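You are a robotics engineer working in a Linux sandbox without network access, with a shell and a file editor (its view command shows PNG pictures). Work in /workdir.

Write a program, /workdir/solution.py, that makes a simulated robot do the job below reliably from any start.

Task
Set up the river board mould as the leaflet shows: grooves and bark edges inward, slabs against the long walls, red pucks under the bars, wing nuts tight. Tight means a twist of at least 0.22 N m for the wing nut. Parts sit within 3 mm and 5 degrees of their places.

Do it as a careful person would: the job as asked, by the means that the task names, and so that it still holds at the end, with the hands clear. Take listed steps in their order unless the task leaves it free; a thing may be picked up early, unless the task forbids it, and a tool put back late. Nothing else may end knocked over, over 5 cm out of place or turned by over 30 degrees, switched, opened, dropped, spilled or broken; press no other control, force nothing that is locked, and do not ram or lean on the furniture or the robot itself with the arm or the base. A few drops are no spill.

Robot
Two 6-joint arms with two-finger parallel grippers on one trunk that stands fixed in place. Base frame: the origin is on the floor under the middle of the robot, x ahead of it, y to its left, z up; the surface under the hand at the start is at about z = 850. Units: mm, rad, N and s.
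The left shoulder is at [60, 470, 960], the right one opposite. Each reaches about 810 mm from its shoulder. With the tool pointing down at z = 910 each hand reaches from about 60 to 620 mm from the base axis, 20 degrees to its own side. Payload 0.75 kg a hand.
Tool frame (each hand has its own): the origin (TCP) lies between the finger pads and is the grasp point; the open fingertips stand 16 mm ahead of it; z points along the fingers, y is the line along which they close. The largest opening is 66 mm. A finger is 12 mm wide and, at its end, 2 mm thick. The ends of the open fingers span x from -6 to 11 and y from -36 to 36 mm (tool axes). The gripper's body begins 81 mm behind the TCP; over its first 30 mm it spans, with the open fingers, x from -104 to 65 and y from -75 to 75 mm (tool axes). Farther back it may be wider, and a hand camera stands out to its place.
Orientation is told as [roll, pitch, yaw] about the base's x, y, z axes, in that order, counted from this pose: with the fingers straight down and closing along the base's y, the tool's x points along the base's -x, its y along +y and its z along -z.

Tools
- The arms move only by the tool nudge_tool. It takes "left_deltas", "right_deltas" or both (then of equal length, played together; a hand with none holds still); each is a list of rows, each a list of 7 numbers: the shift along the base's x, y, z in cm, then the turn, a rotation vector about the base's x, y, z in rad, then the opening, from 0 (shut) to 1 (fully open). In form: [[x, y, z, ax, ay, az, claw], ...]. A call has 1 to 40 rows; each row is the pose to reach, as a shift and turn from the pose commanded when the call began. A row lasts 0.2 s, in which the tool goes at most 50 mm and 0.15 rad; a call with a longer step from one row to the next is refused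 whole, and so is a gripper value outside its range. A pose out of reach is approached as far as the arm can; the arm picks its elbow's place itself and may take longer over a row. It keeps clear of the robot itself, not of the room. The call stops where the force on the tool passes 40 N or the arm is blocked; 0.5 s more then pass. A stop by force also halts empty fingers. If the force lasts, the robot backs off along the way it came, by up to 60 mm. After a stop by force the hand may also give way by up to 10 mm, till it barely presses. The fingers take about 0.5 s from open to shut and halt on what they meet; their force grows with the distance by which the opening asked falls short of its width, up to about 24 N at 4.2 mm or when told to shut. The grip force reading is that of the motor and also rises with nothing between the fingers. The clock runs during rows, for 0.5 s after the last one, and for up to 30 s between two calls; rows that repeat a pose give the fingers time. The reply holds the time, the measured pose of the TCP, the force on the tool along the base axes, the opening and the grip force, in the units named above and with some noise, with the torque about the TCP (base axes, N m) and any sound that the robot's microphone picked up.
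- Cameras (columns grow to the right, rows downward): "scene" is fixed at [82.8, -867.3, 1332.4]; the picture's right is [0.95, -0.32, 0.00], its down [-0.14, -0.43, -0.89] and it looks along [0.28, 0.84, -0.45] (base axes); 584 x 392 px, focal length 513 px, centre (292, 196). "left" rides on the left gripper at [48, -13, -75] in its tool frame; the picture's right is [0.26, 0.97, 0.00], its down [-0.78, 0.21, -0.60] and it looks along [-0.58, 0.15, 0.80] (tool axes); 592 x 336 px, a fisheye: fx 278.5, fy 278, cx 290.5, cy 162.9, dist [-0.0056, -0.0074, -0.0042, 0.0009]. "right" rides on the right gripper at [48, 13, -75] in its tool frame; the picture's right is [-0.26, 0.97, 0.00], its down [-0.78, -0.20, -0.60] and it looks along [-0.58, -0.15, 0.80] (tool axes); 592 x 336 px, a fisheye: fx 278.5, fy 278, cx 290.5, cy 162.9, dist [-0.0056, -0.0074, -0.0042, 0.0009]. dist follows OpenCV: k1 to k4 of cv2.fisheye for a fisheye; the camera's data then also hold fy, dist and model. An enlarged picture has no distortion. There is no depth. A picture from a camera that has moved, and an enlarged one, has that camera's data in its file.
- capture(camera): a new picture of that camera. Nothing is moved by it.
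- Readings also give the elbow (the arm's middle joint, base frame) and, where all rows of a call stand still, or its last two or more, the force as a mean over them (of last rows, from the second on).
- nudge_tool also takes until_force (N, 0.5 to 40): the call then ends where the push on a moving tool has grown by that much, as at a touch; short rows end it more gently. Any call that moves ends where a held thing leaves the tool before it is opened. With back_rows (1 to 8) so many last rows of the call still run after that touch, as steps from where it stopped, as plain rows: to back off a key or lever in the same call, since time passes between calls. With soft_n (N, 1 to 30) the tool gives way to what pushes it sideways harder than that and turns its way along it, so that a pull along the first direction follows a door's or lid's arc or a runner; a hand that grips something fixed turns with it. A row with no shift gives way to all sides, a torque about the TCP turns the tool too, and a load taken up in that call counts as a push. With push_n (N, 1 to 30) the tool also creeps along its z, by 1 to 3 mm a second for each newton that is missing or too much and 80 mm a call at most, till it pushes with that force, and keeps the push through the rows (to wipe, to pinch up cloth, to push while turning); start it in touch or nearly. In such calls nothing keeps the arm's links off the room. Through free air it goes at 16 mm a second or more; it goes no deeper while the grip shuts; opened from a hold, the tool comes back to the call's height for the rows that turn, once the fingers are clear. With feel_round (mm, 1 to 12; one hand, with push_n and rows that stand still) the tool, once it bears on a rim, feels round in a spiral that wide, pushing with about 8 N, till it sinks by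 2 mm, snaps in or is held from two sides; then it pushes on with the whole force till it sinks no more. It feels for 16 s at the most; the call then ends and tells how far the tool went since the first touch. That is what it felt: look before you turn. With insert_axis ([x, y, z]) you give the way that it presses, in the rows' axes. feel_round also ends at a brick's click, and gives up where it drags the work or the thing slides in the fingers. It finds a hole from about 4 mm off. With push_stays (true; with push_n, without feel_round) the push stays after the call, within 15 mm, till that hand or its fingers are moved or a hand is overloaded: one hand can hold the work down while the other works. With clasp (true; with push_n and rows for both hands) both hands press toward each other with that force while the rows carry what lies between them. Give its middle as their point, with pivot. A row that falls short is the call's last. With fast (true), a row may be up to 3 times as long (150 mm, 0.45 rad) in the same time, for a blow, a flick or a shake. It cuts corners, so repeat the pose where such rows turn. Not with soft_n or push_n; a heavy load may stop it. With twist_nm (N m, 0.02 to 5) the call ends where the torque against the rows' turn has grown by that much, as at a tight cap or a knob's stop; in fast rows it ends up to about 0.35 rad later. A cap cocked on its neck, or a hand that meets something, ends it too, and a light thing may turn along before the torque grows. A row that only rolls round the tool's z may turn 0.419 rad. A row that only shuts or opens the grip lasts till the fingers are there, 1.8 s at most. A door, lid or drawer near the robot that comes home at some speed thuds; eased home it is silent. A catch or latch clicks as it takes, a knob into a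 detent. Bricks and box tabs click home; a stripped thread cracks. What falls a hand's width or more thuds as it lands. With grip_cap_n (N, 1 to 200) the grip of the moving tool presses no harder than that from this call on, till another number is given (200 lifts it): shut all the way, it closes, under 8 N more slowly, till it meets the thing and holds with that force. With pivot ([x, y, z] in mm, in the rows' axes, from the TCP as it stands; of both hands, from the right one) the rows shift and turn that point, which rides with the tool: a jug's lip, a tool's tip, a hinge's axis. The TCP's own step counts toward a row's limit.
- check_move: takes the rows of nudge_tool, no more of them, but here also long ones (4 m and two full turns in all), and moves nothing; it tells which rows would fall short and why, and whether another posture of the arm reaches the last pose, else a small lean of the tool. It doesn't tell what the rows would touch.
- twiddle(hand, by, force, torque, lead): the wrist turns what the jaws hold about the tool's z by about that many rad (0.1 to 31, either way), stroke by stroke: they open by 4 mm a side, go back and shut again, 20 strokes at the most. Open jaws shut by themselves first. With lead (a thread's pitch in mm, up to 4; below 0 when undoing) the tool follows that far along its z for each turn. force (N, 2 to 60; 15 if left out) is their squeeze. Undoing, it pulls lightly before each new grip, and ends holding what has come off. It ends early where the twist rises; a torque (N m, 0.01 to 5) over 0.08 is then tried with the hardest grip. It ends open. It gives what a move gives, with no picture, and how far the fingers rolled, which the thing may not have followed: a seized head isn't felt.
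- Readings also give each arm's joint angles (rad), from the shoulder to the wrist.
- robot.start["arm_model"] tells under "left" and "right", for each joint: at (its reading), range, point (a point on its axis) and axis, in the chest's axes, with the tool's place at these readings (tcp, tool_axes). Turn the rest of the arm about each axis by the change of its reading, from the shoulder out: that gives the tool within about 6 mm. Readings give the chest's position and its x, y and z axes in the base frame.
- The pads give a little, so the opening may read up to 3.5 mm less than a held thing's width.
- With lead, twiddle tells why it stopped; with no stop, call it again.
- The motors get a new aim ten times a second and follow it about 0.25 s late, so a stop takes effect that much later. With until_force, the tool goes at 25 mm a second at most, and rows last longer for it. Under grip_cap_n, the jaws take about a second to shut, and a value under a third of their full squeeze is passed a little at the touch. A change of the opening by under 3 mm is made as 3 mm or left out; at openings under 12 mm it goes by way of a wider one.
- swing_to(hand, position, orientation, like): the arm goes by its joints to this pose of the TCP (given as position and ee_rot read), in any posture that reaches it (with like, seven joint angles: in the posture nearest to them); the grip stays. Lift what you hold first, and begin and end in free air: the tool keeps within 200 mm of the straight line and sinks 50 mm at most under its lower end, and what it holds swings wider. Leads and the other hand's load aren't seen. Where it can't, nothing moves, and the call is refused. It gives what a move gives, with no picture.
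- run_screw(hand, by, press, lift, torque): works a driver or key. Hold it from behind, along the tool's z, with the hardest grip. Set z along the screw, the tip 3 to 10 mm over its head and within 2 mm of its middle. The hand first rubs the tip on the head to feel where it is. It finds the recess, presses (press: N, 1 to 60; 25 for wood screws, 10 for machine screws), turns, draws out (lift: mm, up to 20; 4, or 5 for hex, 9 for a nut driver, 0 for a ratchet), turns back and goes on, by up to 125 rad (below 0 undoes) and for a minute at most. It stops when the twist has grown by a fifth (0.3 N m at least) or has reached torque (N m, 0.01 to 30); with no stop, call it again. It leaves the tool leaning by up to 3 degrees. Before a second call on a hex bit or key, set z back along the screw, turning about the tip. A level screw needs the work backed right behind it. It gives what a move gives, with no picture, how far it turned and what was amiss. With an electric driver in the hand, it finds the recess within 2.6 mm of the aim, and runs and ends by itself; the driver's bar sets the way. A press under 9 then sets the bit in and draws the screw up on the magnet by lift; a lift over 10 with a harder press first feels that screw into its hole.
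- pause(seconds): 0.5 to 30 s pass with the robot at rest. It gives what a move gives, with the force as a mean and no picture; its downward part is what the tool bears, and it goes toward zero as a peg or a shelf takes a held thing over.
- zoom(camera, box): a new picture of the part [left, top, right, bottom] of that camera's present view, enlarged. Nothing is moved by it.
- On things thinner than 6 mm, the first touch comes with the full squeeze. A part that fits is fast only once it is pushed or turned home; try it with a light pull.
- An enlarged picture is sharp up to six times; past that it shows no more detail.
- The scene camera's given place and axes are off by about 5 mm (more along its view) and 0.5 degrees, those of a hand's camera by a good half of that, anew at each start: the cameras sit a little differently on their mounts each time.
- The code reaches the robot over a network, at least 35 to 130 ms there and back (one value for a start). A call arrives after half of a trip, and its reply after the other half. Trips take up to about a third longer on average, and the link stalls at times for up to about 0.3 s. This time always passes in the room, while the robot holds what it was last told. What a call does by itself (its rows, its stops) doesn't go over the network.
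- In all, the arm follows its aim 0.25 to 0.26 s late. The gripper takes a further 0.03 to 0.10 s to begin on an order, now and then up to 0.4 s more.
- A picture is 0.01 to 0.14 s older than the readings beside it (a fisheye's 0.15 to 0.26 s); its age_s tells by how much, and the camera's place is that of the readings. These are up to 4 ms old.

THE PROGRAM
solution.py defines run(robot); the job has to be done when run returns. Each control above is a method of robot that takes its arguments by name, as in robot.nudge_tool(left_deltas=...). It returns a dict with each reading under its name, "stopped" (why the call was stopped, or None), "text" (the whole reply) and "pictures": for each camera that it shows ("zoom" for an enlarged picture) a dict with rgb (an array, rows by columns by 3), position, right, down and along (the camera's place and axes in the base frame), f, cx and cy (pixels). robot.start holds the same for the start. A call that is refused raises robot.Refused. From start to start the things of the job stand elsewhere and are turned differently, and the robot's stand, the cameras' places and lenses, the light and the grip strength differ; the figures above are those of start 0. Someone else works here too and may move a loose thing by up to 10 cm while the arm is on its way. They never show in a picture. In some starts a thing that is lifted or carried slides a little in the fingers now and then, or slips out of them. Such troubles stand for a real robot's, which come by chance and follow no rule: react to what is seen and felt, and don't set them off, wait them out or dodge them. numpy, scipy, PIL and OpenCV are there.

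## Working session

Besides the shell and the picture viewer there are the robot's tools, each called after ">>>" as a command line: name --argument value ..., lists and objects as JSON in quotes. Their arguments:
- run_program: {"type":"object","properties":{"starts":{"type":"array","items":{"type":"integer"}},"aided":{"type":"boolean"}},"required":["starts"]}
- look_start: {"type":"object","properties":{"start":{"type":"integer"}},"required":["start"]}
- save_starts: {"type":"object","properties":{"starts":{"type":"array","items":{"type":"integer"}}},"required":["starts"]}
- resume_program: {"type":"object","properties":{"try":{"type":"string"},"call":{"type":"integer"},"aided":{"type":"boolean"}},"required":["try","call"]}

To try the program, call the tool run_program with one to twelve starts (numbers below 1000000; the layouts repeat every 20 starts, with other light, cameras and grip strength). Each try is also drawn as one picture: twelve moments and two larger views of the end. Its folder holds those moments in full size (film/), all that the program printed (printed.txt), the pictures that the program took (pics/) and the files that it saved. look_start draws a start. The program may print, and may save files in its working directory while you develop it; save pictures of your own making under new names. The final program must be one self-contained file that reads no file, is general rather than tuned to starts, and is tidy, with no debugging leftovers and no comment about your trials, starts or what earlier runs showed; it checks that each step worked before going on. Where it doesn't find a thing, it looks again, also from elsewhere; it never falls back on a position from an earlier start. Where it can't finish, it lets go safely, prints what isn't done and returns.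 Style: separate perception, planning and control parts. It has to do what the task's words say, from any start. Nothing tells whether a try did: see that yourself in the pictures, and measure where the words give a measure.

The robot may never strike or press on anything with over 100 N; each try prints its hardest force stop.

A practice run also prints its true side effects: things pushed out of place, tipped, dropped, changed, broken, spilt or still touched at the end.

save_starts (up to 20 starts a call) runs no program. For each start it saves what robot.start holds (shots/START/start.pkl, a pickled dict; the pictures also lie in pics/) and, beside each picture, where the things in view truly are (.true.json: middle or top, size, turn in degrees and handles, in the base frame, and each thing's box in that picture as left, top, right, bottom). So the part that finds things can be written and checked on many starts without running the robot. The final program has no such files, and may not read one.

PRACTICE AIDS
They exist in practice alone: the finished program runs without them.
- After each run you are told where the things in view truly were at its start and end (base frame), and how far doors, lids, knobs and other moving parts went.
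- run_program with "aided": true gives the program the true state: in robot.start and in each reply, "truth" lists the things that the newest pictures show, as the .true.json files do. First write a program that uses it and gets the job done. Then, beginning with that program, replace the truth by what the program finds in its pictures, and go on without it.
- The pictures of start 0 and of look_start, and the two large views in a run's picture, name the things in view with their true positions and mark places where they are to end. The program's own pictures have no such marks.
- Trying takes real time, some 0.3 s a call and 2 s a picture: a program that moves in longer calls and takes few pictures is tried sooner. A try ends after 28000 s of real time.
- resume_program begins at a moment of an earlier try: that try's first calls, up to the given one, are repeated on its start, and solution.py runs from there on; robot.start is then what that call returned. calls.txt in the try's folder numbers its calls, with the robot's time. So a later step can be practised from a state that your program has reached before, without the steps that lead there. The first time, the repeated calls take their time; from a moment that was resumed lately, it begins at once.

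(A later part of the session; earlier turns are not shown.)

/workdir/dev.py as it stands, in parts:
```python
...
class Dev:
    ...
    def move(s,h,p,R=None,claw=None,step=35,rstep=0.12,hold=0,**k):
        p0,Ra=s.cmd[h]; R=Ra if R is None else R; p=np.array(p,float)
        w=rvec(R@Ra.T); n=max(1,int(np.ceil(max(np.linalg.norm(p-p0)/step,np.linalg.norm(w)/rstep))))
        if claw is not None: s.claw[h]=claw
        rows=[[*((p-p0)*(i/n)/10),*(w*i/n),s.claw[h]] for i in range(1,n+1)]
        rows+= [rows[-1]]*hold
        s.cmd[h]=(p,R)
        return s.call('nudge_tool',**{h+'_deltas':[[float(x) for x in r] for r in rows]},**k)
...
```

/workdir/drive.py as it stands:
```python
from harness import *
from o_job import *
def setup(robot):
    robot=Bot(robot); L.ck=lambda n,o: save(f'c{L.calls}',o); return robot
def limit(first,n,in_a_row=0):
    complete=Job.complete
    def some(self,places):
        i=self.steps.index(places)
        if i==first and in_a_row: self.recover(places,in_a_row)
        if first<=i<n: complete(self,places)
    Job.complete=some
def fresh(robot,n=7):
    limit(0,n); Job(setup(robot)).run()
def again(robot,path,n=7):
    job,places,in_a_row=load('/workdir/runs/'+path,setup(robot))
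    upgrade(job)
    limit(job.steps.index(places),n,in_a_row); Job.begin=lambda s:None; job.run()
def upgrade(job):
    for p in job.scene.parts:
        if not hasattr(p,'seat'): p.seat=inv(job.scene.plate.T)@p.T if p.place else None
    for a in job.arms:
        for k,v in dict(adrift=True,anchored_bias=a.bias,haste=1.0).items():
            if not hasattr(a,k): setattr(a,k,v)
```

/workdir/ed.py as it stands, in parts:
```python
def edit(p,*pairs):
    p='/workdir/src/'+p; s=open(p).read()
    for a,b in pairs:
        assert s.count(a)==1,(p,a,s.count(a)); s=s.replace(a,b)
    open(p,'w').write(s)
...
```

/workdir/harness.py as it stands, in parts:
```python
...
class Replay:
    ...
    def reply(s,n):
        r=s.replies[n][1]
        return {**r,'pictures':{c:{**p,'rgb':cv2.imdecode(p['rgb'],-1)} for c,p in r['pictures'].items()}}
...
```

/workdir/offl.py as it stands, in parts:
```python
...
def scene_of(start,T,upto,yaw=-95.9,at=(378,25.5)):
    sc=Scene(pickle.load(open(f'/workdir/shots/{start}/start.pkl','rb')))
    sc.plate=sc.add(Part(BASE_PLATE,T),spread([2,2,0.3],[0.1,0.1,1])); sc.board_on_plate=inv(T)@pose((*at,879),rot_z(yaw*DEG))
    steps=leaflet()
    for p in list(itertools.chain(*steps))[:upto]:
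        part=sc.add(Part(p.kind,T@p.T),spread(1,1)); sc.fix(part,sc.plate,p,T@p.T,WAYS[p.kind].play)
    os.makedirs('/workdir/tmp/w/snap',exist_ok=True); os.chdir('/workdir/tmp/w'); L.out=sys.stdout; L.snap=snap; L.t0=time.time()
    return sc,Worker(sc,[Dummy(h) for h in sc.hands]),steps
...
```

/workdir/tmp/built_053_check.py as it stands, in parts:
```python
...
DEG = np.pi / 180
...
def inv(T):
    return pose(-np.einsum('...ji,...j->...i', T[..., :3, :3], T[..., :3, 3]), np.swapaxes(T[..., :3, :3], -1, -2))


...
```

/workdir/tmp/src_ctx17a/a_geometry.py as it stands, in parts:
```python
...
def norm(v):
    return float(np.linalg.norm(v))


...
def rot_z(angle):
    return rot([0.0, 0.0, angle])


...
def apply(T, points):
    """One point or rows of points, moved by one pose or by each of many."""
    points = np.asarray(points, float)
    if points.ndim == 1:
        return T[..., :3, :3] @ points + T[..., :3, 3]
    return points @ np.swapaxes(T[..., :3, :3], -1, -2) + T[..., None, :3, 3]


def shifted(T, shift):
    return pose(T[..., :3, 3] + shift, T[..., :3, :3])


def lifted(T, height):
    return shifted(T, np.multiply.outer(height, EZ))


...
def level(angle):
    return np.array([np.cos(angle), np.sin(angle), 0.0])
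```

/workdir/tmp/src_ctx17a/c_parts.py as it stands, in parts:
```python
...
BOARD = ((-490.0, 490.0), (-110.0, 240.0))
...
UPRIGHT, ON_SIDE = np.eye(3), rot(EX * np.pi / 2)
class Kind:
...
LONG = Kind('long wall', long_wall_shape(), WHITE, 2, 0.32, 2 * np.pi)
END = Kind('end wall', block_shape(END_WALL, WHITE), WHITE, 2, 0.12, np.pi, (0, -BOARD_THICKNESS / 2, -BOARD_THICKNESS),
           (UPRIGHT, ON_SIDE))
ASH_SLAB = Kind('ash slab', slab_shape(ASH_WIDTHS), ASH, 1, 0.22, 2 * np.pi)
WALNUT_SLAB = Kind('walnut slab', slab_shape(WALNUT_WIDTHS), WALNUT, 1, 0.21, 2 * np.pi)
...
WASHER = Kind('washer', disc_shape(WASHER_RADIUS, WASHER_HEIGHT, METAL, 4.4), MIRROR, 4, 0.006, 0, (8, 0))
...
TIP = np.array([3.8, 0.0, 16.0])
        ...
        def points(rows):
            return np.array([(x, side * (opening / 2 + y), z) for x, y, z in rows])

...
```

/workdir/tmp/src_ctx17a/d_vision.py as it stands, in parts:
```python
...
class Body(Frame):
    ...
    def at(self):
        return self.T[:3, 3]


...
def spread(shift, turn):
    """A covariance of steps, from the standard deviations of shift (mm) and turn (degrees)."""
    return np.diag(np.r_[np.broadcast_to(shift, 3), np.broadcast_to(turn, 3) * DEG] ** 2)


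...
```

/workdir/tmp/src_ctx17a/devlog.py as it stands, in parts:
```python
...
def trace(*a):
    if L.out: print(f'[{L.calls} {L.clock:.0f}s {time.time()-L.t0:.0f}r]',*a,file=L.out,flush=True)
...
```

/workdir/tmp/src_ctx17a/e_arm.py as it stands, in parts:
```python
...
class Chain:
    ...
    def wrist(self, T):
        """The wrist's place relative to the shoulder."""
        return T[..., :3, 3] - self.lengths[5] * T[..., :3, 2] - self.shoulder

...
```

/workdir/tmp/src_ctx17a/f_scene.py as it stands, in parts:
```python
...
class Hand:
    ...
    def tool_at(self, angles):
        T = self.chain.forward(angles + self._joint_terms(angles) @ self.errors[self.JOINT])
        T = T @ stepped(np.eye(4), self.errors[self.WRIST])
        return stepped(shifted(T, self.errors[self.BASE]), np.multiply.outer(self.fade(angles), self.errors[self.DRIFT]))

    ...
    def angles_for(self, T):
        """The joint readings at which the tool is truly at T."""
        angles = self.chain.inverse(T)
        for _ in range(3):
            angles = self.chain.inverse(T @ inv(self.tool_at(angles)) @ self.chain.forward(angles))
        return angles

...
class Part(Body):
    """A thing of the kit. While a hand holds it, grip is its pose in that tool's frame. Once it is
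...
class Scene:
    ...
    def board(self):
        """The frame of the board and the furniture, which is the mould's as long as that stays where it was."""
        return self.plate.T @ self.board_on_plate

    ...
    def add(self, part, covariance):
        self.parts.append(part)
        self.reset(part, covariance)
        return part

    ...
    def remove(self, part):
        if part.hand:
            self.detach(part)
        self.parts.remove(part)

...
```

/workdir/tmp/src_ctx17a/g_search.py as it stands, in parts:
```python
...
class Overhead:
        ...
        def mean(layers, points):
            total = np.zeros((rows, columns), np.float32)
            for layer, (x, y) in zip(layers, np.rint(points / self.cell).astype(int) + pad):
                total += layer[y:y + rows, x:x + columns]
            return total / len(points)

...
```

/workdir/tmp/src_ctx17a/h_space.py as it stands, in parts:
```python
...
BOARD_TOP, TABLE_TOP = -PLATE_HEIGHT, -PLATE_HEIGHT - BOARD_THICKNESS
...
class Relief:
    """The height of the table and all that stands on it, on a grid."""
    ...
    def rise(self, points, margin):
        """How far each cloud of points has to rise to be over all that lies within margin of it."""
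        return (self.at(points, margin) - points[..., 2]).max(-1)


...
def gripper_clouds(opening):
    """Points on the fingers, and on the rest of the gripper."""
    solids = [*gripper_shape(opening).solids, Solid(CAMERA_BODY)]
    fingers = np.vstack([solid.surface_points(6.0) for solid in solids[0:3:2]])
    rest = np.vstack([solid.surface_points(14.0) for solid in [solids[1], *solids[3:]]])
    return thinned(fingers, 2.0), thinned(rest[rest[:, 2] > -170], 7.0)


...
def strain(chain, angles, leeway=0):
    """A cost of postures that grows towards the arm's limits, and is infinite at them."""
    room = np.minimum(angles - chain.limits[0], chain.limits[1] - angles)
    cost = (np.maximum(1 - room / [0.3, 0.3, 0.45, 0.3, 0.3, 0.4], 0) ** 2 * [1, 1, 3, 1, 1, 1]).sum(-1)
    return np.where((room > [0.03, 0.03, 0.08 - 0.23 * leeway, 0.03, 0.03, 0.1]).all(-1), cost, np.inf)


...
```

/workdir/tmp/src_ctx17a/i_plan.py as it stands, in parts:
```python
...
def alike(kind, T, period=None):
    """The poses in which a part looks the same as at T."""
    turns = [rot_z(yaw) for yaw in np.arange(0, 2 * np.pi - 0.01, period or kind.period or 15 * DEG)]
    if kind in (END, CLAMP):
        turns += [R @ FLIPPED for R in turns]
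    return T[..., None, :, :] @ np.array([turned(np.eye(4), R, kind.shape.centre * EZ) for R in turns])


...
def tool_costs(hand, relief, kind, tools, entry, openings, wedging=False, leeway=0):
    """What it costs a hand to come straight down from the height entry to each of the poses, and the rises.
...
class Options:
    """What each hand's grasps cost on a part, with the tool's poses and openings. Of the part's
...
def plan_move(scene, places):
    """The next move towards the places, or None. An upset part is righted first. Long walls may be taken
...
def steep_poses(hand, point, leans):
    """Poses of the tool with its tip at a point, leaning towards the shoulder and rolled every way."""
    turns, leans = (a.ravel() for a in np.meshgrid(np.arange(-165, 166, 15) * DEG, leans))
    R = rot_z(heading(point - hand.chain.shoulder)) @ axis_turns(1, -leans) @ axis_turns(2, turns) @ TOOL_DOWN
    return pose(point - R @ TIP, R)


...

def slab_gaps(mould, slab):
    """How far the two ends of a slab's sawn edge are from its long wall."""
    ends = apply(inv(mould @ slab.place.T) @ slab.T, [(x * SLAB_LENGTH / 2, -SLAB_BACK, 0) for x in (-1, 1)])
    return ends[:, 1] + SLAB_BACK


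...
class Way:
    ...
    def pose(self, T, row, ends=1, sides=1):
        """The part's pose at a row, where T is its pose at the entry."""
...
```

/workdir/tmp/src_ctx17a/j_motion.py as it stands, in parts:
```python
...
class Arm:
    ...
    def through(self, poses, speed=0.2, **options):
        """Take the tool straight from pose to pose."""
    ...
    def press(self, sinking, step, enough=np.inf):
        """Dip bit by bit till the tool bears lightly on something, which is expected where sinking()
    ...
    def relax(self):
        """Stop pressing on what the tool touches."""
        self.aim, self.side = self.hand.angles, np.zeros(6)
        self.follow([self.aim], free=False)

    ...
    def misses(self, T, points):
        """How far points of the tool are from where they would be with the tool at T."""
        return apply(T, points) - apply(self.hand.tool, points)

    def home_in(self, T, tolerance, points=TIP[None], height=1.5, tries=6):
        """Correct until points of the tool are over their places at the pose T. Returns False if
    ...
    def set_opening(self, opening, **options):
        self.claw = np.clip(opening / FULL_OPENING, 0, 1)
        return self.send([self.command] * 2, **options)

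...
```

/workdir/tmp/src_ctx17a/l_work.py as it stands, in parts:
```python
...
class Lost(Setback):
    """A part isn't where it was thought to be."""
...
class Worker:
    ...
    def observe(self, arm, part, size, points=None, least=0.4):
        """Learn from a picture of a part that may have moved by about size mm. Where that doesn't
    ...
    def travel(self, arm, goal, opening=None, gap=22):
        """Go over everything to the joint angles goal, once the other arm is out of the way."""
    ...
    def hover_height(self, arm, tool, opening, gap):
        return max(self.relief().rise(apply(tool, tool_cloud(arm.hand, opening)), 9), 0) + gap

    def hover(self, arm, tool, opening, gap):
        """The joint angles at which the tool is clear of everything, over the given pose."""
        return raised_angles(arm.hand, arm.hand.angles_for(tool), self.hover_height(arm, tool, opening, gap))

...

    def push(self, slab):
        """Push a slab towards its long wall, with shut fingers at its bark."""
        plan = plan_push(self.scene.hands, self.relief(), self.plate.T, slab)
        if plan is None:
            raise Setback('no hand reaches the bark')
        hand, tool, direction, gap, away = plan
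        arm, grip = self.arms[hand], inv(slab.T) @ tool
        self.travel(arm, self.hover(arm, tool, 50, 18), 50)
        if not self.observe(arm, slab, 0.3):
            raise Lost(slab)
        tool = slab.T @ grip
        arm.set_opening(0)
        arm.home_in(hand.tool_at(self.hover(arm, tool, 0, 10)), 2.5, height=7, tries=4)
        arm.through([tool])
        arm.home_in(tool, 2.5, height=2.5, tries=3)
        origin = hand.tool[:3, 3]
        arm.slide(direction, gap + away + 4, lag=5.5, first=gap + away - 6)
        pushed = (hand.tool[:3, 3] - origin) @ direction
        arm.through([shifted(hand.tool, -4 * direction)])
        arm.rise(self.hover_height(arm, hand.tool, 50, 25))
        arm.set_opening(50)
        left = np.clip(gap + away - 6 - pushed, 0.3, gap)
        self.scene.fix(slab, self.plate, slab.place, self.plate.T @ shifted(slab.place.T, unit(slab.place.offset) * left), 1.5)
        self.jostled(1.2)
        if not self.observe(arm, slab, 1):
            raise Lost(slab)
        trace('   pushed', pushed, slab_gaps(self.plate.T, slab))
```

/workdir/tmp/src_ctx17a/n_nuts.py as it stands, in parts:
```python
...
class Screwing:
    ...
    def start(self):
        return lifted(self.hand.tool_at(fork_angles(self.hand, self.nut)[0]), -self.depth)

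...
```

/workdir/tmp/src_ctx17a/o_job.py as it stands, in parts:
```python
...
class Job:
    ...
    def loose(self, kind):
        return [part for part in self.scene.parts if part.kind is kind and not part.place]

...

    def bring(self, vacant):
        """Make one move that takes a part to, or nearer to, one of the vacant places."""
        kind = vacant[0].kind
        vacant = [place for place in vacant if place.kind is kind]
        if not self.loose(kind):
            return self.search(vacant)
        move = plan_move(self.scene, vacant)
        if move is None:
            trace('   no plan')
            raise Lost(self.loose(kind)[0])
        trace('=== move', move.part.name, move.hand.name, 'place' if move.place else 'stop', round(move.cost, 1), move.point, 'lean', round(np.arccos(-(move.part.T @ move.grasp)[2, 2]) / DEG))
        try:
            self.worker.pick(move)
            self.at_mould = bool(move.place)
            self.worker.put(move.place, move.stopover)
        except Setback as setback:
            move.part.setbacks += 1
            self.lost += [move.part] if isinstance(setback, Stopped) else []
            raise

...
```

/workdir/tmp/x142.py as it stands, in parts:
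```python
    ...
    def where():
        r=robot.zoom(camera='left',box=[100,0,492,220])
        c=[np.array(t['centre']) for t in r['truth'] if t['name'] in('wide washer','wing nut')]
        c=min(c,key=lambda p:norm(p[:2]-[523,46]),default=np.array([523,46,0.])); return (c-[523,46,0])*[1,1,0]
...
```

View /workdir/tmp/a.png

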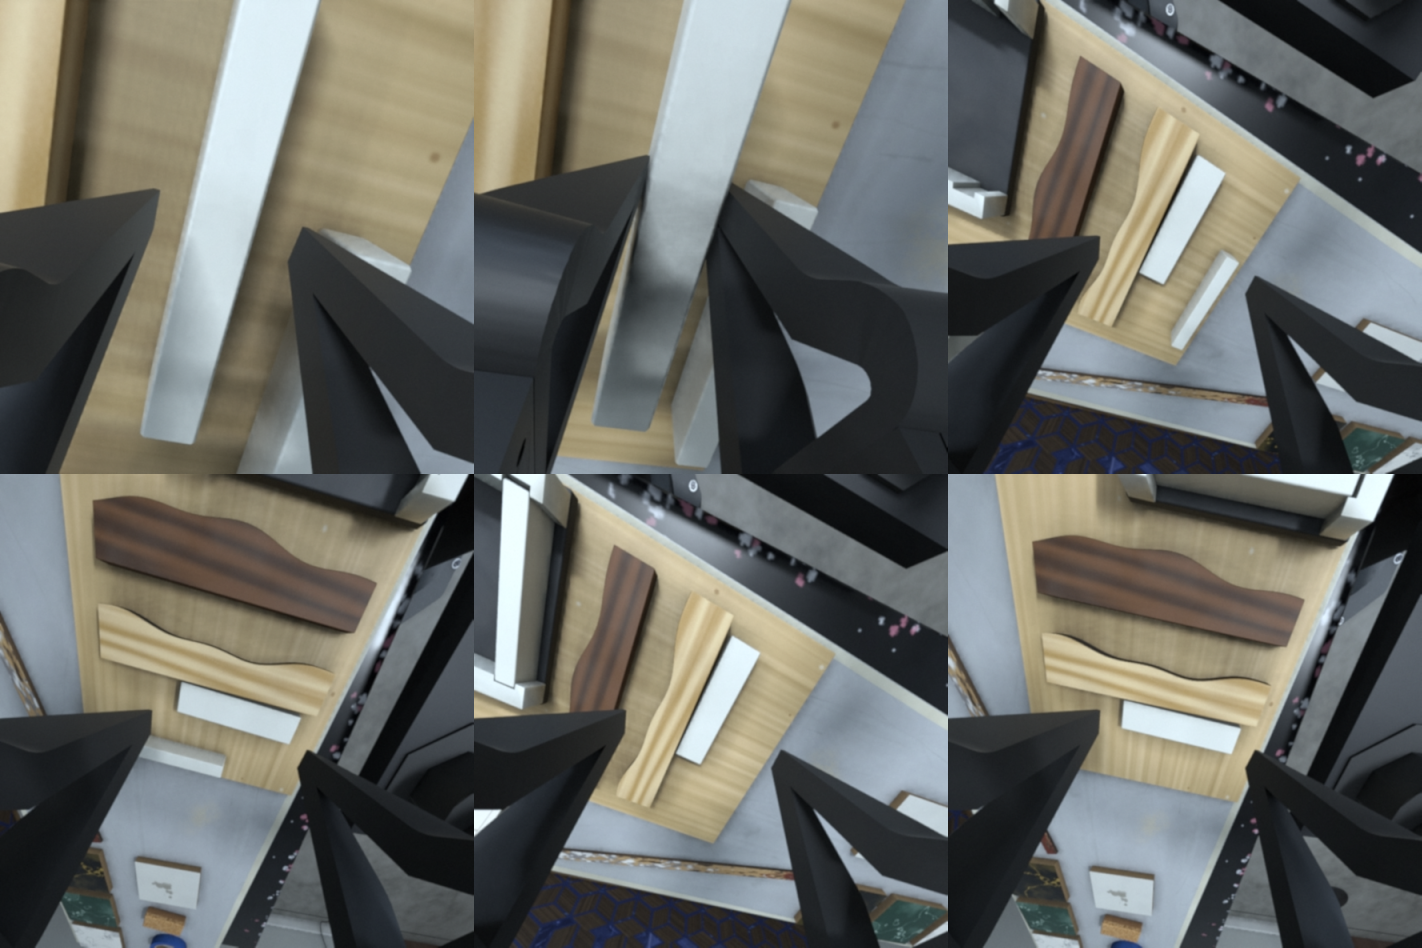

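View /workdir/tmp/b.png

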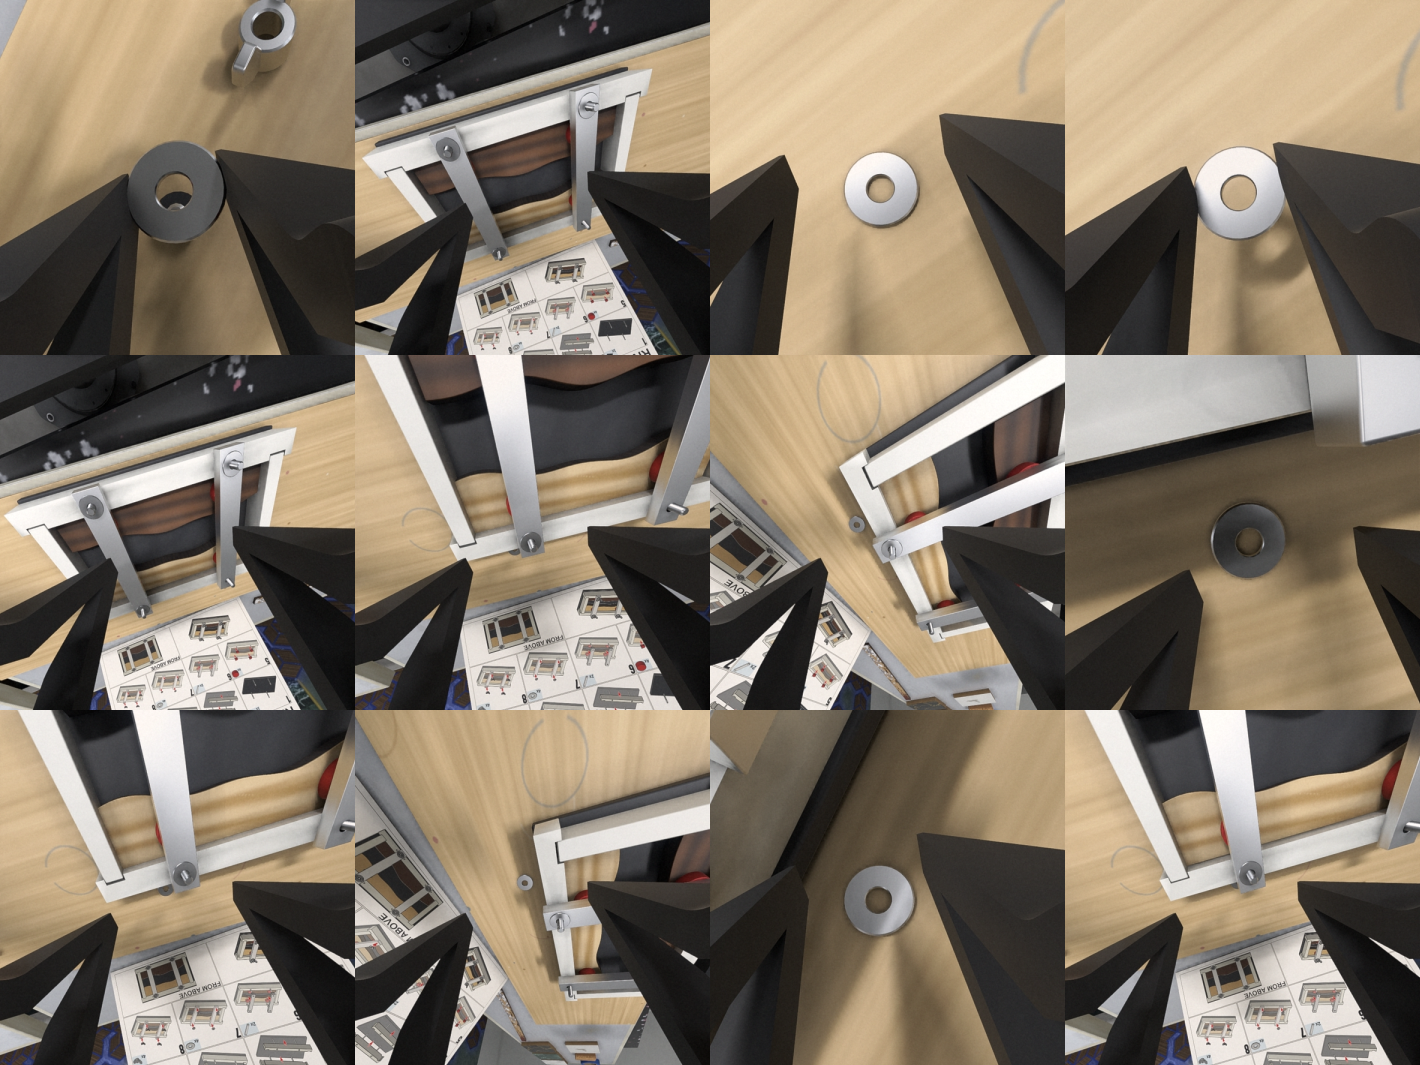

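```bash
cd /workdir && sed -n 30,161p src/j_motion.py && sed -n 207,240p src/j_motion.py && grep -n "^WASHER_\|^END_WALL\|^LONG_WALL\|^TIP\|^BOARD\|^PLATE\|^SLAB_\|^PEG\|^HUB\|^WING\|^PUCK\|^BAR\|ON_SIDE\b.*=\|^UPRIGHT" src/*.py | cut -c1-170; sed -n 728,748p runs/063_start152/calls.txt | head -0; awk '$2>1470 && $2<1545' runs/063_start152/calls.txt | awk '{printf "%s:%s:%s ",$1,$2,substr($4,1,1)}'
```

```text
    """The steps along a path of joint angles, as shares of what one row may do."""
    poses = chain.forward(np.array(path))
    turns = Rotation.from_matrix(poses[1:, :3, :3] @ np.swapaxes(poses[:-1, :3, :3], 1, 2)).magnitude()
    rolls = ~np.diff(path, axis=0)[:, :5].any(1)
    return np.maximum(np.linalg.norm(np.diff(poses[:, :3, 3], axis=0), axis=1) / 50, turns / np.where(rolls, 0.41, 0.15))


def paced(chain, path, speed):
    """Rows of joint angles along a path, easing in and out. Speed is the share of a row's limit.
    A stretched arm goes slower, as its force reading is easily upset."""
    bends = path[1:, 2]
    lengths = np.maximum(row_lengths(chain, path) * np.maximum(speed / np.maximum(1.25 * bends ** 2, 0.12), 1),
                         speed * np.abs(np.diff(path[:, 2])) / np.maximum(0.2 * (bends - 0.2), 0.02))
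    travelled = np.r_[0, np.cumsum(lengths + 1e-6)]
    for count in itertools.count(1):
        pace = np.minimum(np.minimum(np.arange(count), np.arange(count)[::-1]) + 1, 3)
        if pace.max() / pace.sum() * travelled[-1] <= speed:
            stations = np.cumsum(pace) / pace.sum() * travelled[-1]
            return np.array([np.interp(stations, travelled, column) for column in path.T]).T


class Arm:
    """The joints rest anywhere within a dead band round their command, so the command leads
    each joint by the band on the side that it is to move to. It also makes up for a load that it bears."""

    def __init__(self, robot, scene, hand):
        self.robot, self.scene, self.hand, self.chain = robot, scene, hand, hand.chain
        self.claw, self.haste, self.bearing, self.reply, self.parked = 1.0, 1.0, False, robot.start, False
        self.bias = self.anchored_bias = np.zeros(6)
        self.resync()

    def sag(self, angles):
        """How far the joints rest beyond their command, under the weight of the arm and its load."""
        return self.hand.own_torques(angles) * OWN_SAG + self.hand.load_torques(angles) * COMPLIANCE * self.bearing

    def resync(self):
        """Start afresh from where the arm rests. Its command is then known only roughly."""
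        self.aim, self.side, self.doubt, self.adrift = self.hand.angles, np.zeros(6), 0.005 ** 2, True
        self.command = self.aim - 0.85 * self.sag(self.aim)

    def anchor(self):
        """In free air, make a command that is known only roughly the true one."""
        if self.adrift:
            self.adrift, self.bias = False, self.anchored_bias
            T, name = self.chain.forward(self.command), self.hand.name
            angles = Rotation.from_matrix(T[:3, :3] @ TOOL_DOWN.T).as_euler('xyz')
            if self.take(self.robot.swing_to(hand=name, position=T[:3, 3].tolist(), orientation=angles.tolist(),
                                             like=list(self.reply[name + '_joint angles']))):
                self.resync()

    def take(self, reply):
        self.reply = reply
        for hand in self.scene.hands:
            hand.read(reply)
        self.scene.follow_hands()
        return reply['stopped']

    def send(self, commands, **options):
        """Play commanded joint angles as rows. Returns whether a stop that the options ask for came."""
        self.parked, path = False, np.array([self.command, *commands])
        poses = self.chain.forward(path)
        poses = [poses[0]] + [blend(A, B, share) for A, B, length in zip(poses, poses[1:], row_lengths(self.chain, path))
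                              for share in np.linspace(0, 1, int(length * 1.03) + 2)[1:]]
        for first in range(0, len(poses) - 1, MOST_ROWS):
            deltas = [[*(step_between(poses[first], T) * np.repeat([0.1, 1], 3)).tolist(), float(self.claw)]
                      for T in poses[first + 1:first + 1 + MOST_ROWS]]
            if self.take(self.robot.nudge_tool(**{self.hand.name + '_deltas': deltas}, **options)):
                self.resync()
                if not options:
                    self.haste = max(0.7 * self.haste, 0.4)
                    raise Stopped(self.reply['stopped'])
                return True
        self.command = path[-1]
        record(self)
        return False

    def follow(self, rows, free=True, hold=1, **options):
        """Lead the joints through rows of wanted angles. A free move teaches the arm its bias and
        ends in the middle of the dead band, where nothing creeps. Other moves go on from the last aim."""
        rows = np.array(rows)
        turning = start = self.hand.angles if free else self.aim
        leads = []
        for row in rows:
            moving = np.abs(row - turning) > SLACK
            self.side, turning = np.where(moving, np.sign(row - turning), self.side), np.where(moving, row, turning)
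            leads.append(DEAD_BAND * self.side)
        commands = list(rows + self.bias - self.sag(rows) + leads)
        if self.send(commands + commands[-1:] * hold + [commands[-1] - 0.8 * leads[-1]] * free, **options):
            return True
        self.aim = rows[-1]
        if free:
            self.doubt += (0.003 * norm(rows[-1] - start)) ** 2 + 0.001 ** 2
            gain = self.doubt / (self.doubt + 0.003 ** 2)
            learned = np.clip(self.bias + gain * (rows[-1] - self.hand.angles), -MOST_BIAS, MOST_BIAS) - self.bias
            self.bias, self.doubt = self.bias + learned, self.doubt * (1 - gain)
            self.anchored_bias = self.anchored_bias if self.adrift else self.bias
            self.adrift |= np.abs(rows[-1] - self.hand.angles).max() > 2 * MOST_BIAS
            self.aim, self.side = rows[-1] - learned + 0.2 * leads[-1], np.zeros(6)
        return False

    def glide(self, path, speed=0.7, **options):
        """Go along a path of joint angles."""
        path = [self.hand.angles if options.get('free', True) else self.aim, *path]
        dense = np.vstack([np.linspace(a, b, int(norm(b - a) / 0.05) + 2)[:-1] for a, b in zip(path, path[1:])] + path[-1:])
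        return self.follow(paced(self.chain, dense, min(speed, max(speed * self.haste, 0.15))), **options)

    def through(self, poses, speed=0.2, **options):
        """Take the tool straight from pose to pose."""
        path, start = [], self.hand.tool if options.get('free', True) else self.hand.tool_at(self.aim)
        for T in poses:
            step = step_between(start, T)
            path += list(stepped(start, np.linspace(0, 1, int(norm(step * np.repeat([1, 150], 3)) / 15) + 2)[1:, None] * step))
            start = T
        return self.glide(self.reachable(np.array(path)), speed, **options)

    def dip(self, depth):
        """Lower the tool by the shoulder alone, which keeps it best in line."""
        reach = norm((self.hand.tool[:3, 3] - self.chain.shoulder)[:2])
        self.follow([self.aim + np.eye(6)[1] * depth / reach], free=False, hold=2)

    def press(self, sinking, step, enough=np.inf):
        """Dip bit by bit till the tool bears lightly on something, which is expected where sinking()
        is zero, or till it has sunk enough. Returns whether it has."""
        last = -np.inf
        for count in range(5):
            sunk = sinking()
            if sunk > enough or -0.5 < sunk < last + 0.7:
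                return sunk > enough
            self.dip(step if count else step - 1 - min(sunk, 0))
            last = sunk
        return sinking() > enough

    def home_in(self, T, tolerance, points=TIP[None], height=1.5, tries=6):
        """Correct until points of the tool are over their places at the pose T. Returns False if
        something keeps the tool from coming down."""
        bias, unmade, misses = self.bias, 0, self.misses(T, points)
        for attempt in range(tries):
            slack, turn = 1 + attempt / tries / 2, norm(step_between(self.hand.tool, T)[3:])
            trace('      home', attempt, misses.ravel(), round(turn / DEG, 1))
            if np.linalg.norm(misses[:, :2], axis=1).max() < tolerance * slack and np.abs(misses[:, 2]).max() < height * slack \
                    and turn < 1.2 * DEG * slack:
                break
            self.follow([self.reachable(T)])
            wanted, misses = -misses[:, 2].mean(), self.misses(T, points)
            unmade = unmade + wanted if -misses[:, 2].mean() > max(0.8 * wanted, height) else 0
            if unmade > 12:
                self.bias = bias
                self.relax()
                return False
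        return True

    @property
    def twist(self):
        """The torque with which the tool turns something clockwise about its own axis."""
        return -np.dot(self.reply[self.hand.name + '_moment'], self.hand.tool[:3, 2])

    def set_opening(self, opening, **options):
        self.claw = np.clip(opening / FULL_OPENING, 0, 1)
        return self.send([self.command] * 2, **options)

    def shoot_wide(self):
        return Shot(self.hand, self.robot.zoom(camera=self.hand.name, box=[100, 0, 492, 220])['pictures']['zoom'])

    def shoot(self, points, least=130):
        """An enlarged picture that shows these points, at least so many pixels to each side."""
        lens, local = self.hand.lens, apply(inv(self.hand.tool @ self.hand.mount), np.atleast_2d(points))
src/c_parts.py:10:BOARD = ((-490.0, 490.0), (-110.0, 240.0))
src/c_parts.py:11:PEGS, PEG_STEPS = [(395.0, y) for y in (-60, 10, 80, 150)], [(8.0, 8.0), (3.5, 12.0)]
src/c_parts.py:12:PLATE = (340.0, 210.0, 15.0)
src/c_parts.py:14:LONG_WALL = (340.0, 25.0, 40.0)
src/c_parts.py:16:END_WALL = (162.0, 20.0, 40.0)
src/c_parts.py:17:SLAB_LENGTH, SLAB_HEIGHT, SLAB_BACK = 278.0, 25.0, 23.5
src/c_parts.py:22:BAR = (209.6, 27.6, 16.0)
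src/c_parts.py:23:PUCK_RADIUS, PUCK_HEIGHT, PUCK_Y = 14.9, 14.0, 53.5
src/c_parts.py:24:WASHER_RADIUS, WASHER_HEIGHT = 11.85, 2.0
src/c_parts.py:25:HUB_RADIUS, HUB_HEIGHT, WING_THICKNESS = 8.0, 11.7, 3.3
src/c_parts.py:26:WING = [(7.0, 1.4), (12.5, 2.8), (20.35, 12.1), (20.2, 20.4), (12.5, 20.3), (7.0, 10.5)]
src/c_parts.py:106:UPRIGHT, ON_SIDE = np.eye(3), rot(EX * np.pi / 2)
src/c_parts.py:129:PUCK = Kind('puck', disc_shape(PUCK_RADIUS, PUCK_HEIGHT, RED), RED, 4, 0.01, 0)
src/c_parts.py:142:TIP = np.array([3.8, 0.0, 16.0])
src/h_space.py:6:BOARD_TOP, TABLE_TOP = -PLATE_HEIGHT, -PLATE_HEIGHT - BOARD_THICKNESS
src/i_plan.py:7:SLAB_Y = STUD_Y - LONG_WALL[1] / 2 - SLAB_BACK
src/i_plan.py:8:SLAB_GAP, SLAB_PLAY = 23.0, 1.5
src/i_plan.py:9:BAR_TOP = LONG_WALL[2] + BAR[2]
src/k_survey.py:7:BOARD_LOOKS = {'right': [(130, 190, 300, 45), (300, 140, 300, 0), (420, 150, 260, 0), (430, 10, 260, 0), (400, 30, 280, -70),
679:1470.6:n 680:1470.7:z 681:1472.2:n 682:1474.1:n 683:1475.5:n 684:1476.8:n 685:1478.0:n 686:1479.3:n 687:1480.5:n 688:1481.8:n 689:1483.0:n 690:1485.1:n 691:1486.2:n 692:1488.1:n 693:1493.4:n 694:1493.5:z 695:1501.4:n 696:1501.5:z 697:1513.1:n 698:1521.4:n 699:1521.5:z 700:1523.0:n 701:1525.3:n 702:1526.5:n 703:1527.8:n 704:1529.0:n 705:1530.7:n 706:1531.8:n 707:1534.1:n 708:1542.8:n 709:1544.0:n 710:1544.2:z 
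```

```bash
cd /workdir && cat > tmp/e1.py <<'E'
import sys; sys.path.insert(0,'/workdir')
from ed import edit
edit('src/i_plan.py',('''def slab_gaps(mould, slab):''','''def drag_shifts(relief, board, part):
    """The shifts by which a part can slide on what it lies on, away from other things and from the table's edge."""
    cloud, centre = apply(part.T, part.shape.cloud), apply(part.T, part.shape.centre)
    shifts = np.arange(0, 85, 6.0)[:, None, None] * np.array([level(angle) for angle in np.arange(12) * 30 * DEG])
    touching = (relief.at(cloud + shifts[:, :, None], 3) > cloud[:, 2] + 4).mean(-1)
    borne = np.abs(relief.at(centre + shifts) - cloud[:, 2].min()) < 4
    free = np.logical_and.accumulate(borne & (touching <= np.minimum.accumulate(touching) + 0.01))
    free &= (touching == 0) & (apply(inv(board), centre + shifts)[..., 1] > BOARD[1][0] + 25)
    return shifts[6::4][free[6::4]]


def awkwardness(hands, relief, kind, T):
    """What it costs to pick a part up from T, and how closely higher things stand round it."""
    cloud = apply(T, kind.shape.cloud)
    crowding = sum(relief.at(cloud, margin).max() > cloud[:, 2].min() + 5 + margin / 2 for margin in (6, 12, 21, 33, 48))
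    return min(Options(hands, relief, kind, alike(kind, T), 25, (7,), picking=True).costs.min(), 30) + crowding


def plan_drag(scene, part):
    """The hand, its pose with the shut fingers on a part's top, and the shift that drags the part to where
    it is much easier to pick up. None if there is no such shift."""
    kind, relief = part.kind, Relief(scene.board, [p for p in scene.parts if p is not part])
    shifts, present = drag_shifts(relief, scene.board, part), awkwardness(scene.hands, relief, kind, part.T)
    costs = np.array([awkwardness(scene.hands, relief, kind, shifted(part.T, shift)) + norm(shift) / 60 for shift in shifts])
    costs += np.random.default_rng(part.setbacks).random(len(costs)) * part.setbacks / 4
    tips, centre, options = gripper_clouds(0)[0], apply(part.T, part.shape.centre), []
    for hand in scene.hands:
        tools = steep_poses(hand, centre, np.arange(0, 56, 5) * DEG)
        fingers = apply(tools, tips)
        lowest = np.array([points[points[:, 2] < points[:, 2].min() + 0.9].mean(0) for points in fingers])
        tools = shifted(tools, centre - lowest)
        tools = lifted(tools, Relief(scene.board, [part]).rise(apply(tools, tips), 1.5))
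        for shift, cost in zip(shifts[costs < present - 1], costs[costs < present - 1]):
            way = [tool_costs(hand, relief, kind, shifted(tools, share * shift), 30, np.zeros(len(tools)), leeway=1)
                   for share in (0, 0.5, 1)]
            efforts = np.max([np.where(lifts < 1, effort, np.inf) for effort, lifts in way], axis=0)
            options.append((cost + efforts.min(), hand, tools[efforts.argmin()], shift))
    cost, *plan = min(options, key=lambda option: option[0], default=(np.inf,))
    trace('   drag plan', present, cost, len(shifts), plan and (plan[0].name, plan[2], np.arccos(-plan[1][2, 2]) / DEG))
    return plan if np.isfinite(cost) else None


def slab_gaps(mould, slab):'''))
edit('src/l_work.py',('''    def push(self, slab):''','''    def drag(self, part, hand, tool, shift):
        """Slide a part along by its top, with the shut fingers. It then has to be found anew."""
        arm, expected = self.arms[hand], apply(part.T, part.shape.centre)
        self.travel(arm, self.hover(arm, tool, 50, 18), 50)
        if self.observe(arm, part, 0.7, least=0.35):
            tool = shifted(tool, apply(part.T, part.shape.centre) - expected)
        arm.set_opening(0)
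        arm.home_in(hand.tool_at(self.hover(arm, tool, 0, 10)), 2.5, height=7, tries=4)
        arm.through([lifted(tool, 5)])
        arm.home_in(lifted(tool, 5), 1.5, height=2, tries=4)
        arm.press(lambda: arm.misses(tool, TIP)[2] + 2, 3)
        trace('   pressed', arm.misses(tool, TIP), arm.reply[hand.name + '_force'])
        pressed, origin = lifted(hand.tool_at(arm.aim), -2 - 10 * part.kind.mass), hand.tool[:3, 3]
        arm.through([pressed, shifted(pressed, shift)], 0.08, free=False, hold=2)
        trace('   dragged', hand.tool[:3, 3] - origin, shift, arm.reply[hand.name + '_force'])
        part.T = shifted(part.T, (hand.tool[:3, 3] - origin) * [1, 1, 0])
        arm.relax()
        arm.rise(self.hover_height(arm, hand.tool, 50, 25))
        raise Lost(part)

    def push(self, slab):'''))
edit('src/o_job.py',('''        if move is None:
            trace('   no plan')
            raise Lost(self.loose(kind)[0])
''','''        if move is None:
            trace('   no plan')
            for part in self.loose(kind):
                self.clear(part)
            raise Lost(self.loose(kind)[0])
        if move.part.setbacks % 4 == 3:
            self.clear(move.part)
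'''),('''    def bring(self, vacant):''','''    def clear(self, part):
        """Drag a part that is hard to take into the open, if there is a way to."""
        plan = plan_drag(self.scene, part)
        if plan:
            part.setbacks += 1
            self.worker.drag(part, *plan)

    def bring(self, vacant):'''))
E
python3 tmp/e1.py && cat > tmp/t1.py <<'E'
import sys; sys.path.insert(0,'/workdir')
from offl import *
import glob
print(os.path.exists('/workdir/shots/149/start.pkl'), sorted(int(os.path.basename(d)) for d in glob.glob('/workdir/shots/*')))
T=pose((378.5,26.5,879),rot_z(-95.5*DEG))
sc,w,steps=scene_of(142,T,3)
print(END.mass, LONG.mass, END.shape.centre, ASH_SLAB.shape.centre,len(END.shape.cloud),len(WASHER.shape.cloud))
def put(kind,c,yaw,R=UPRIGHT):
    P=pose((0,0,0),rot_z(yaw*DEG)@R); P[:3,3]=np.array(c)-P[:3,:3]@kind.shape.centre
    return sc.add(Part(kind,P),spread(1,1))
a=put(ASH_SLAB,(465,341,876.5),174); b=put(WALNUT_SLAB,(456,250,876.5),174)
print(apply(a.T,[(-139,-23.5,0),(139,-23.5,0)]), sc.board[2,3]+BOARD_TOP)
e=put(END,(429,398,874),-6,ON_SIDE)
for y in (394,396,398,400):
    e.T[1,3]+=y-apply(e.T,END.shape.centre)[1]
    t=time.time(); m=plan_move(sc,[p for p in steps[1] if not any(q.place is p for q in sc.parts)]); print(y,m and m.cost,time.time()-t)
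    t=time.time(); p=plan_drag(sc,e); print(time.time()-t)
sc,w,steps=scene_of(142,T,15)
for x,y in ((80,125),(110,120),(110,128),(110,135),(0,122),(110,170),(185,0),(-185,60),(0,-118)):
    c=apply(T,(x,y,-14)); wa=put(WASHER,c,0)
    t=time.time(); m=plan_move(sc,steps[5][3:]); print((x,y),c.round(),m and m.cost)
    p=plan_drag(sc,wa); print(round(time.time()-t,1)); sc.remove(wa)
E
python3 tmp/t1.py
```

```text
Traceback (most recent call last):
  File "/workdir/tmp/e1.py", line 3, in <module>
    edit('src/i_plan.py',('''def slab_gaps(mould, slab):''','''def drag_shifts(relief, board, part):
    ~~~~^^^^^^^^^^^^^^^^^^^^^^^^^^^^^^^^^^^^^^^^^^^^^^^^^^^^^^^^^^^^^^^^^^^^^^^^^^^^^^^^^^^^^^^^^^^^
  File "/workdir/ed.py", line 2, in edit
    p='/workdir/src/'+p; s=open(p).read()
                           ~~~~^^^
FileNotFoundError: [Errno 2] No such file or directory: '/workdir/src/src/i_plan.py'
Traceback (most recent call last):
  File "/workdir/tmp/t1.py", line 13, in <module>
    run,ck,call=sys.argv[1],sys.argv[2],int(sys.argv[3])
                ~~~~~~~~^^^
IndexError: list index out of range
```

>>> save_starts --starts '[149,152]'

```text
shots/149: start.pkl, pics/000_scene.true.json, pics/000_right.true.json, pics/000_left.true.json
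shots/152: start.pkl, pics/000_scene.true.json, pics/000_right.true.json, pics/000_left.true.json
```

```bash
cd /workdir && sed -i "s#edit('src/#edit('#" tmp/e1.py && python3 tmp/e1.py && cat > tmp/t1.py <<'E'
import sys; sys.path.insert(0,'/workdir')
from offl import *
T=pose((378.5,26.5,879),rot_z(-95.5*DEG))
sc,w,steps=scene_of(149,T,3)
print(END.mass, LONG.mass, END.shape.centre, ASH_SLAB.shape.centre,len(END.shape.cloud),len(WASHER.shape.cloud))
def put(kind,c,yaw,R=UPRIGHT):
    P=pose((0,0,0),rot_z(yaw*DEG)@R); P[:3,3]=np.array(c)-P[:3,:3]@kind.shape.centre
    return sc.add(Part(kind,P),spread(1,1))
z=sc.board[2,3]+BOARD_TOP
a=put(ASH_SLAB,(465,341,z+12.5),174); b=put(WALNUT_SLAB,(456,250,z+12.5),174)
print(apply(a.T,[(-139,-23.5,0),(139,-23.5,0)]), z)
e=put(END,(429,398,z+10),-6,ON_SIDE)
for y in (392,394,396,398,400):
    e.T[1,3]+=y-apply(e.T,END.shape.centre)[1]
    t=time.time(); m=plan_move(sc,[p for p in steps[1] if not any(q.place is p for q in sc.parts)]); print(y,m and m.cost,time.time()-t)
    t=time.time(); p=plan_drag(sc,e); print(time.time()-t)
sc,w,steps=scene_of(152,T,15)
for x,y in ((80,125),(110,120),(110,128),(110,135),(0,122),(110,170),(185,0),(-185,60),(0,-118),(30,0)):
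    c=apply(T,(x,y,-14 if y or x>100 else 1)); wa=put(WASHER,c,0)
    t=time.time(); m=plan_move(sc,steps[5][3:]); print((x,y),c.round(),m and m.cost)
    p=plan_drag(sc,wa); print(round(time.time()-t,1)); sc.remove(wa)
E
python3 tmp/t1.py
```

```text
0.12 0.32 [ 0.  0. 20.] [ 0.    4.75 12.5 ] 129 29
[[606.19 354.57 862.  ]
 [329.71 383.62 862.  ]] 862.0
392 None 1.236192226409912
[0 0s 3r]    drag plan 34 0.9307438716972072 17 ('left', array([ 0., 36.,  0.]), np.float64(10.000000000000012))
2.1187052726745605
394 None 0.9823160171508789
[0 0s 6r]    drag plan 34 0.9307438716972072 18 ('left', array([ 0., 36.,  0.]), np.float64(10.000000000000012))
2.0833232402801514
396 None 1.0497353076934814
[0 0s 10r]    drag plan 34 0.9307438716972072 18 ('left', array([18.  , 31.18,  0.  ]), np.float64(10.000000000000012))
2.642890453338623
398 None 1.1024985313415527
[0 0s 14r]    drag plan 34 0.9307438716972072 18 ('left', array([18.  , 31.18,  0.  ]), np.float64(10.000000000000012))
2.5525271892547607
400 None 1.097961187362671
[0 0s 18r]    drag plan 34 0.9307438716972081 18 ('left', array([18.  , 31.18,  0.  ]), np.float64(10.00000000000005))
2.6558196544647217
(80, 125) [495. -65. 865.] None
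[0 0s 8r]    drag plan 34 inf 19 ('left', array([36.,  0.,  0.]), np.float64(0.0))
8.3
(110, 120) [487. -94. 865.] 14.304452111444748
[0 0s 17r]    drag plan 35 inf 18 ('left', array([36.,  0.,  0.]), np.float64(0.0))
8.9
(110, 128) [495. -95. 865.] 10.566843762339062
[0 0s 25r]    drag plan 34 inf 21 ('left', array([36.,  0.,  0.]), np.float64(nan))
7.5
(110, 135) [502. -96. 865.] 7.008743237741917
[0 0s 29r]    drag plan 8.27875699888674 2.9636232088547825 21 ('right', array([ 31.18, -18.  ,   0.  ]), np.float64(14.999999999999995))
4.7
(0, 122) [500.  15. 865.] None
[0 0s 36r]    drag plan 35 inf 18 ('left', array([36.,  0.,  0.]), np.float64(0.0))
6.9
(110, 170) [537. -99. 865.] 1.5189549649707041
[0 0s 39r]    drag plan 1.0207320274823712 inf 29 []
2.6
(185, 0) [ 361. -158.  865.] 2.3425665119521955
[0 0s 45r]    drag plan 6.3892324484072205 1.720589151697876 18 ('right', array([ -0., -36.,   0.]), np.float64(20.00000000000001))
6.4
(-185, 60) [456. 205. 865.] 2.4171110523103576
[0 0s 51r]    drag plan 6.826466639917223 2.5487600545990907 18 ('left', array([30.  , 51.96,  0.  ]), np.float64(4.9999999999998455))
5.5
(0, -118) [261.  38. 865.] 2.570764970069648
[0 0s 52r]    drag plan 6.380894635087409 inf 0 []
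1.5
(30, 0) [376.  -3. 880.] 13.130148927351657
[0 0s 60r]    drag plan 33 5.261745513413582 3 ('left', array([18.  , 31.18,  0.  ]), np.float64(10.000000000000012))
7.5/workdir/src/i_plan.py:415: RuntimeWarning: invalid value encountered in arccos
  trace('   drag plan', present, cost, len(shifts), plan and (plan[0].name, plan[2], np.arccos(-plan[1][2, 2]) / DEG))
```

```bash
cd /workdir && cat > tmp/t2.py <<'E'
import sys; sys.path.insert(0,'/workdir')
from offl import *
T=pose((378.5,26.5,879),rot_z(-95.5*DEG))
sc,w,steps=scene_of(152,T,15)
tips=gripper_clouds(0)[0]
for z in (16,10,0,-10,-20,-30,-40,-50,-60): 
    s=tips[np.abs(tips[:,2]-z)<3]; print(z,s.min(0).round()[:2],s.max(0).round()[:2]) if len(s) else 0
relief=Relief(sc.board,sc.parts)
for x,y in ((110,120),(110,128),(80,125),(0,122)):
  centre=apply(T,(x,y,-15)); centre[2]=sc.board[2,3]+BOARD_TOP+2
  for hand in sc.hands:
    leans=np.arange(0,56,5)
    tools=steep_poses(hand,centre,leans*DEG); fingers=apply(tools,tips)
    lowest=np.array([p[p[:,2]<p[:,2].min()+0.9].mean(0) for p in fingers]); tools=shifted(tools,centre-lowest)
    c,l=tool_costs(hand,relief,WASHER,tools,30,np.zeros(len(tools)),leeway=1)
    st=strain(hand.chain,hand.angles_for(tools),1); reach=sum(hand.chain.lengths[1:3])-np.linalg.norm(hand.chain.wrist(tools),axis=1)
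    rise=relief.rise(apply(tools,tips),1.5)
    print((x,y),hand.name,[(int(a),int(reach.reshape(len(leans),-1)[i].min()),int(np.isfinite(st.reshape(len(leans),-1)[i]).sum()),int(rise.reshape(len(leans),-1)[i].min()),int(((l<1)&np.isfinite(c)).reshape(len(leans),-1)[i].sum())) for i,a in enumerate(leans[:7])])
E
python3 tmp/t2.py
```

```text
16 [-1. -2.] [9. 2.]
10 [-3. -4.] [10.  4.]
0 [-7. -9.] [12.  9.]
-10 [-12. -14.] [14. 14.]
-20 [-14. -19.] [16. 19.]
-30 [-17. -22.] [18. 22.]
(110, 120) left [(0, -115, 0, -2, 0), (5, -97, 0, 21, 0), (10, -81, 0, 20, 0), (15, -64, 0, 27, 0), (20, -46, 0, 31, 0), (25, -27, 0, 38, 0), (30, -9, 0, 45, 0)]
(110, 120) right [(0, 20, 23, 10, 0), (5, 38, 23, 17, 0), (10, 54, 23, 16, 0), (15, 72, 23, 10, 0), (20, 90, 23, 18, 0), (25, 109, 23, 26, 0), (30, 127, 23, 27, 0)]
(110, 128) left [(0, -121, 0, -2, 0), (5, -103, 0, -1, 0), (10, -87, 0, -1, 0), (15, -69, 0, -1, 0), (20, -51, 0, -1, 0), (25, -32, 0, 12, 0), (30, -14, 0, 35, 0)]
(110, 128) right [(0, 15, 23, -2, 0), (5, 33, 23, -1, 0), (10, 49, 23, -1, 0), (15, 67, 23, -1, 0), (20, 85, 23, -1, 0), (25, 103, 23, -1, 0), (30, 122, 23, 11, 0)]
(80, 125) left [(0, -97, 0, -2, 0), (5, -79, 0, -1, 0), (10, -63, 0, -1, 0), (15, -46, 0, 25, 0), (20, -28, 0, 29, 0), (25, -9, 0, 36, 0), (30, 8, 23, 40, 0)]
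(80, 125) right [(0, -4, 7, -2, 0), (5, 13, 23, -1, 0), (10, 29, 23, -1, 0), (15, 47, 23, 27, 0), (20, 65, 23, 30, 0), (25, 84, 23, 36, 0), (30, 102, 23, 36, 0)]
(0, 122) left [(0, -42, 0, -2, 0), (5, -23, 0, -1, 0), (10, -8, 0, -1, 0), (15, 9, 23, -1, 0), (20, 27, 23, 17, 0), (25, 46, 23, 23, 0), (30, 64, 23, 27, 0)]
(0, 122) right [(0, -63, 0, -2, 0), (5, -45, 0, -1, 0), (10, -29, 0, -1, 0), (15, -11, 0, -1, 0), (20, 6, 23, 9, 0), (25, 25, 23, 15, 0), (30, 43, 23, 22, 0)]
```

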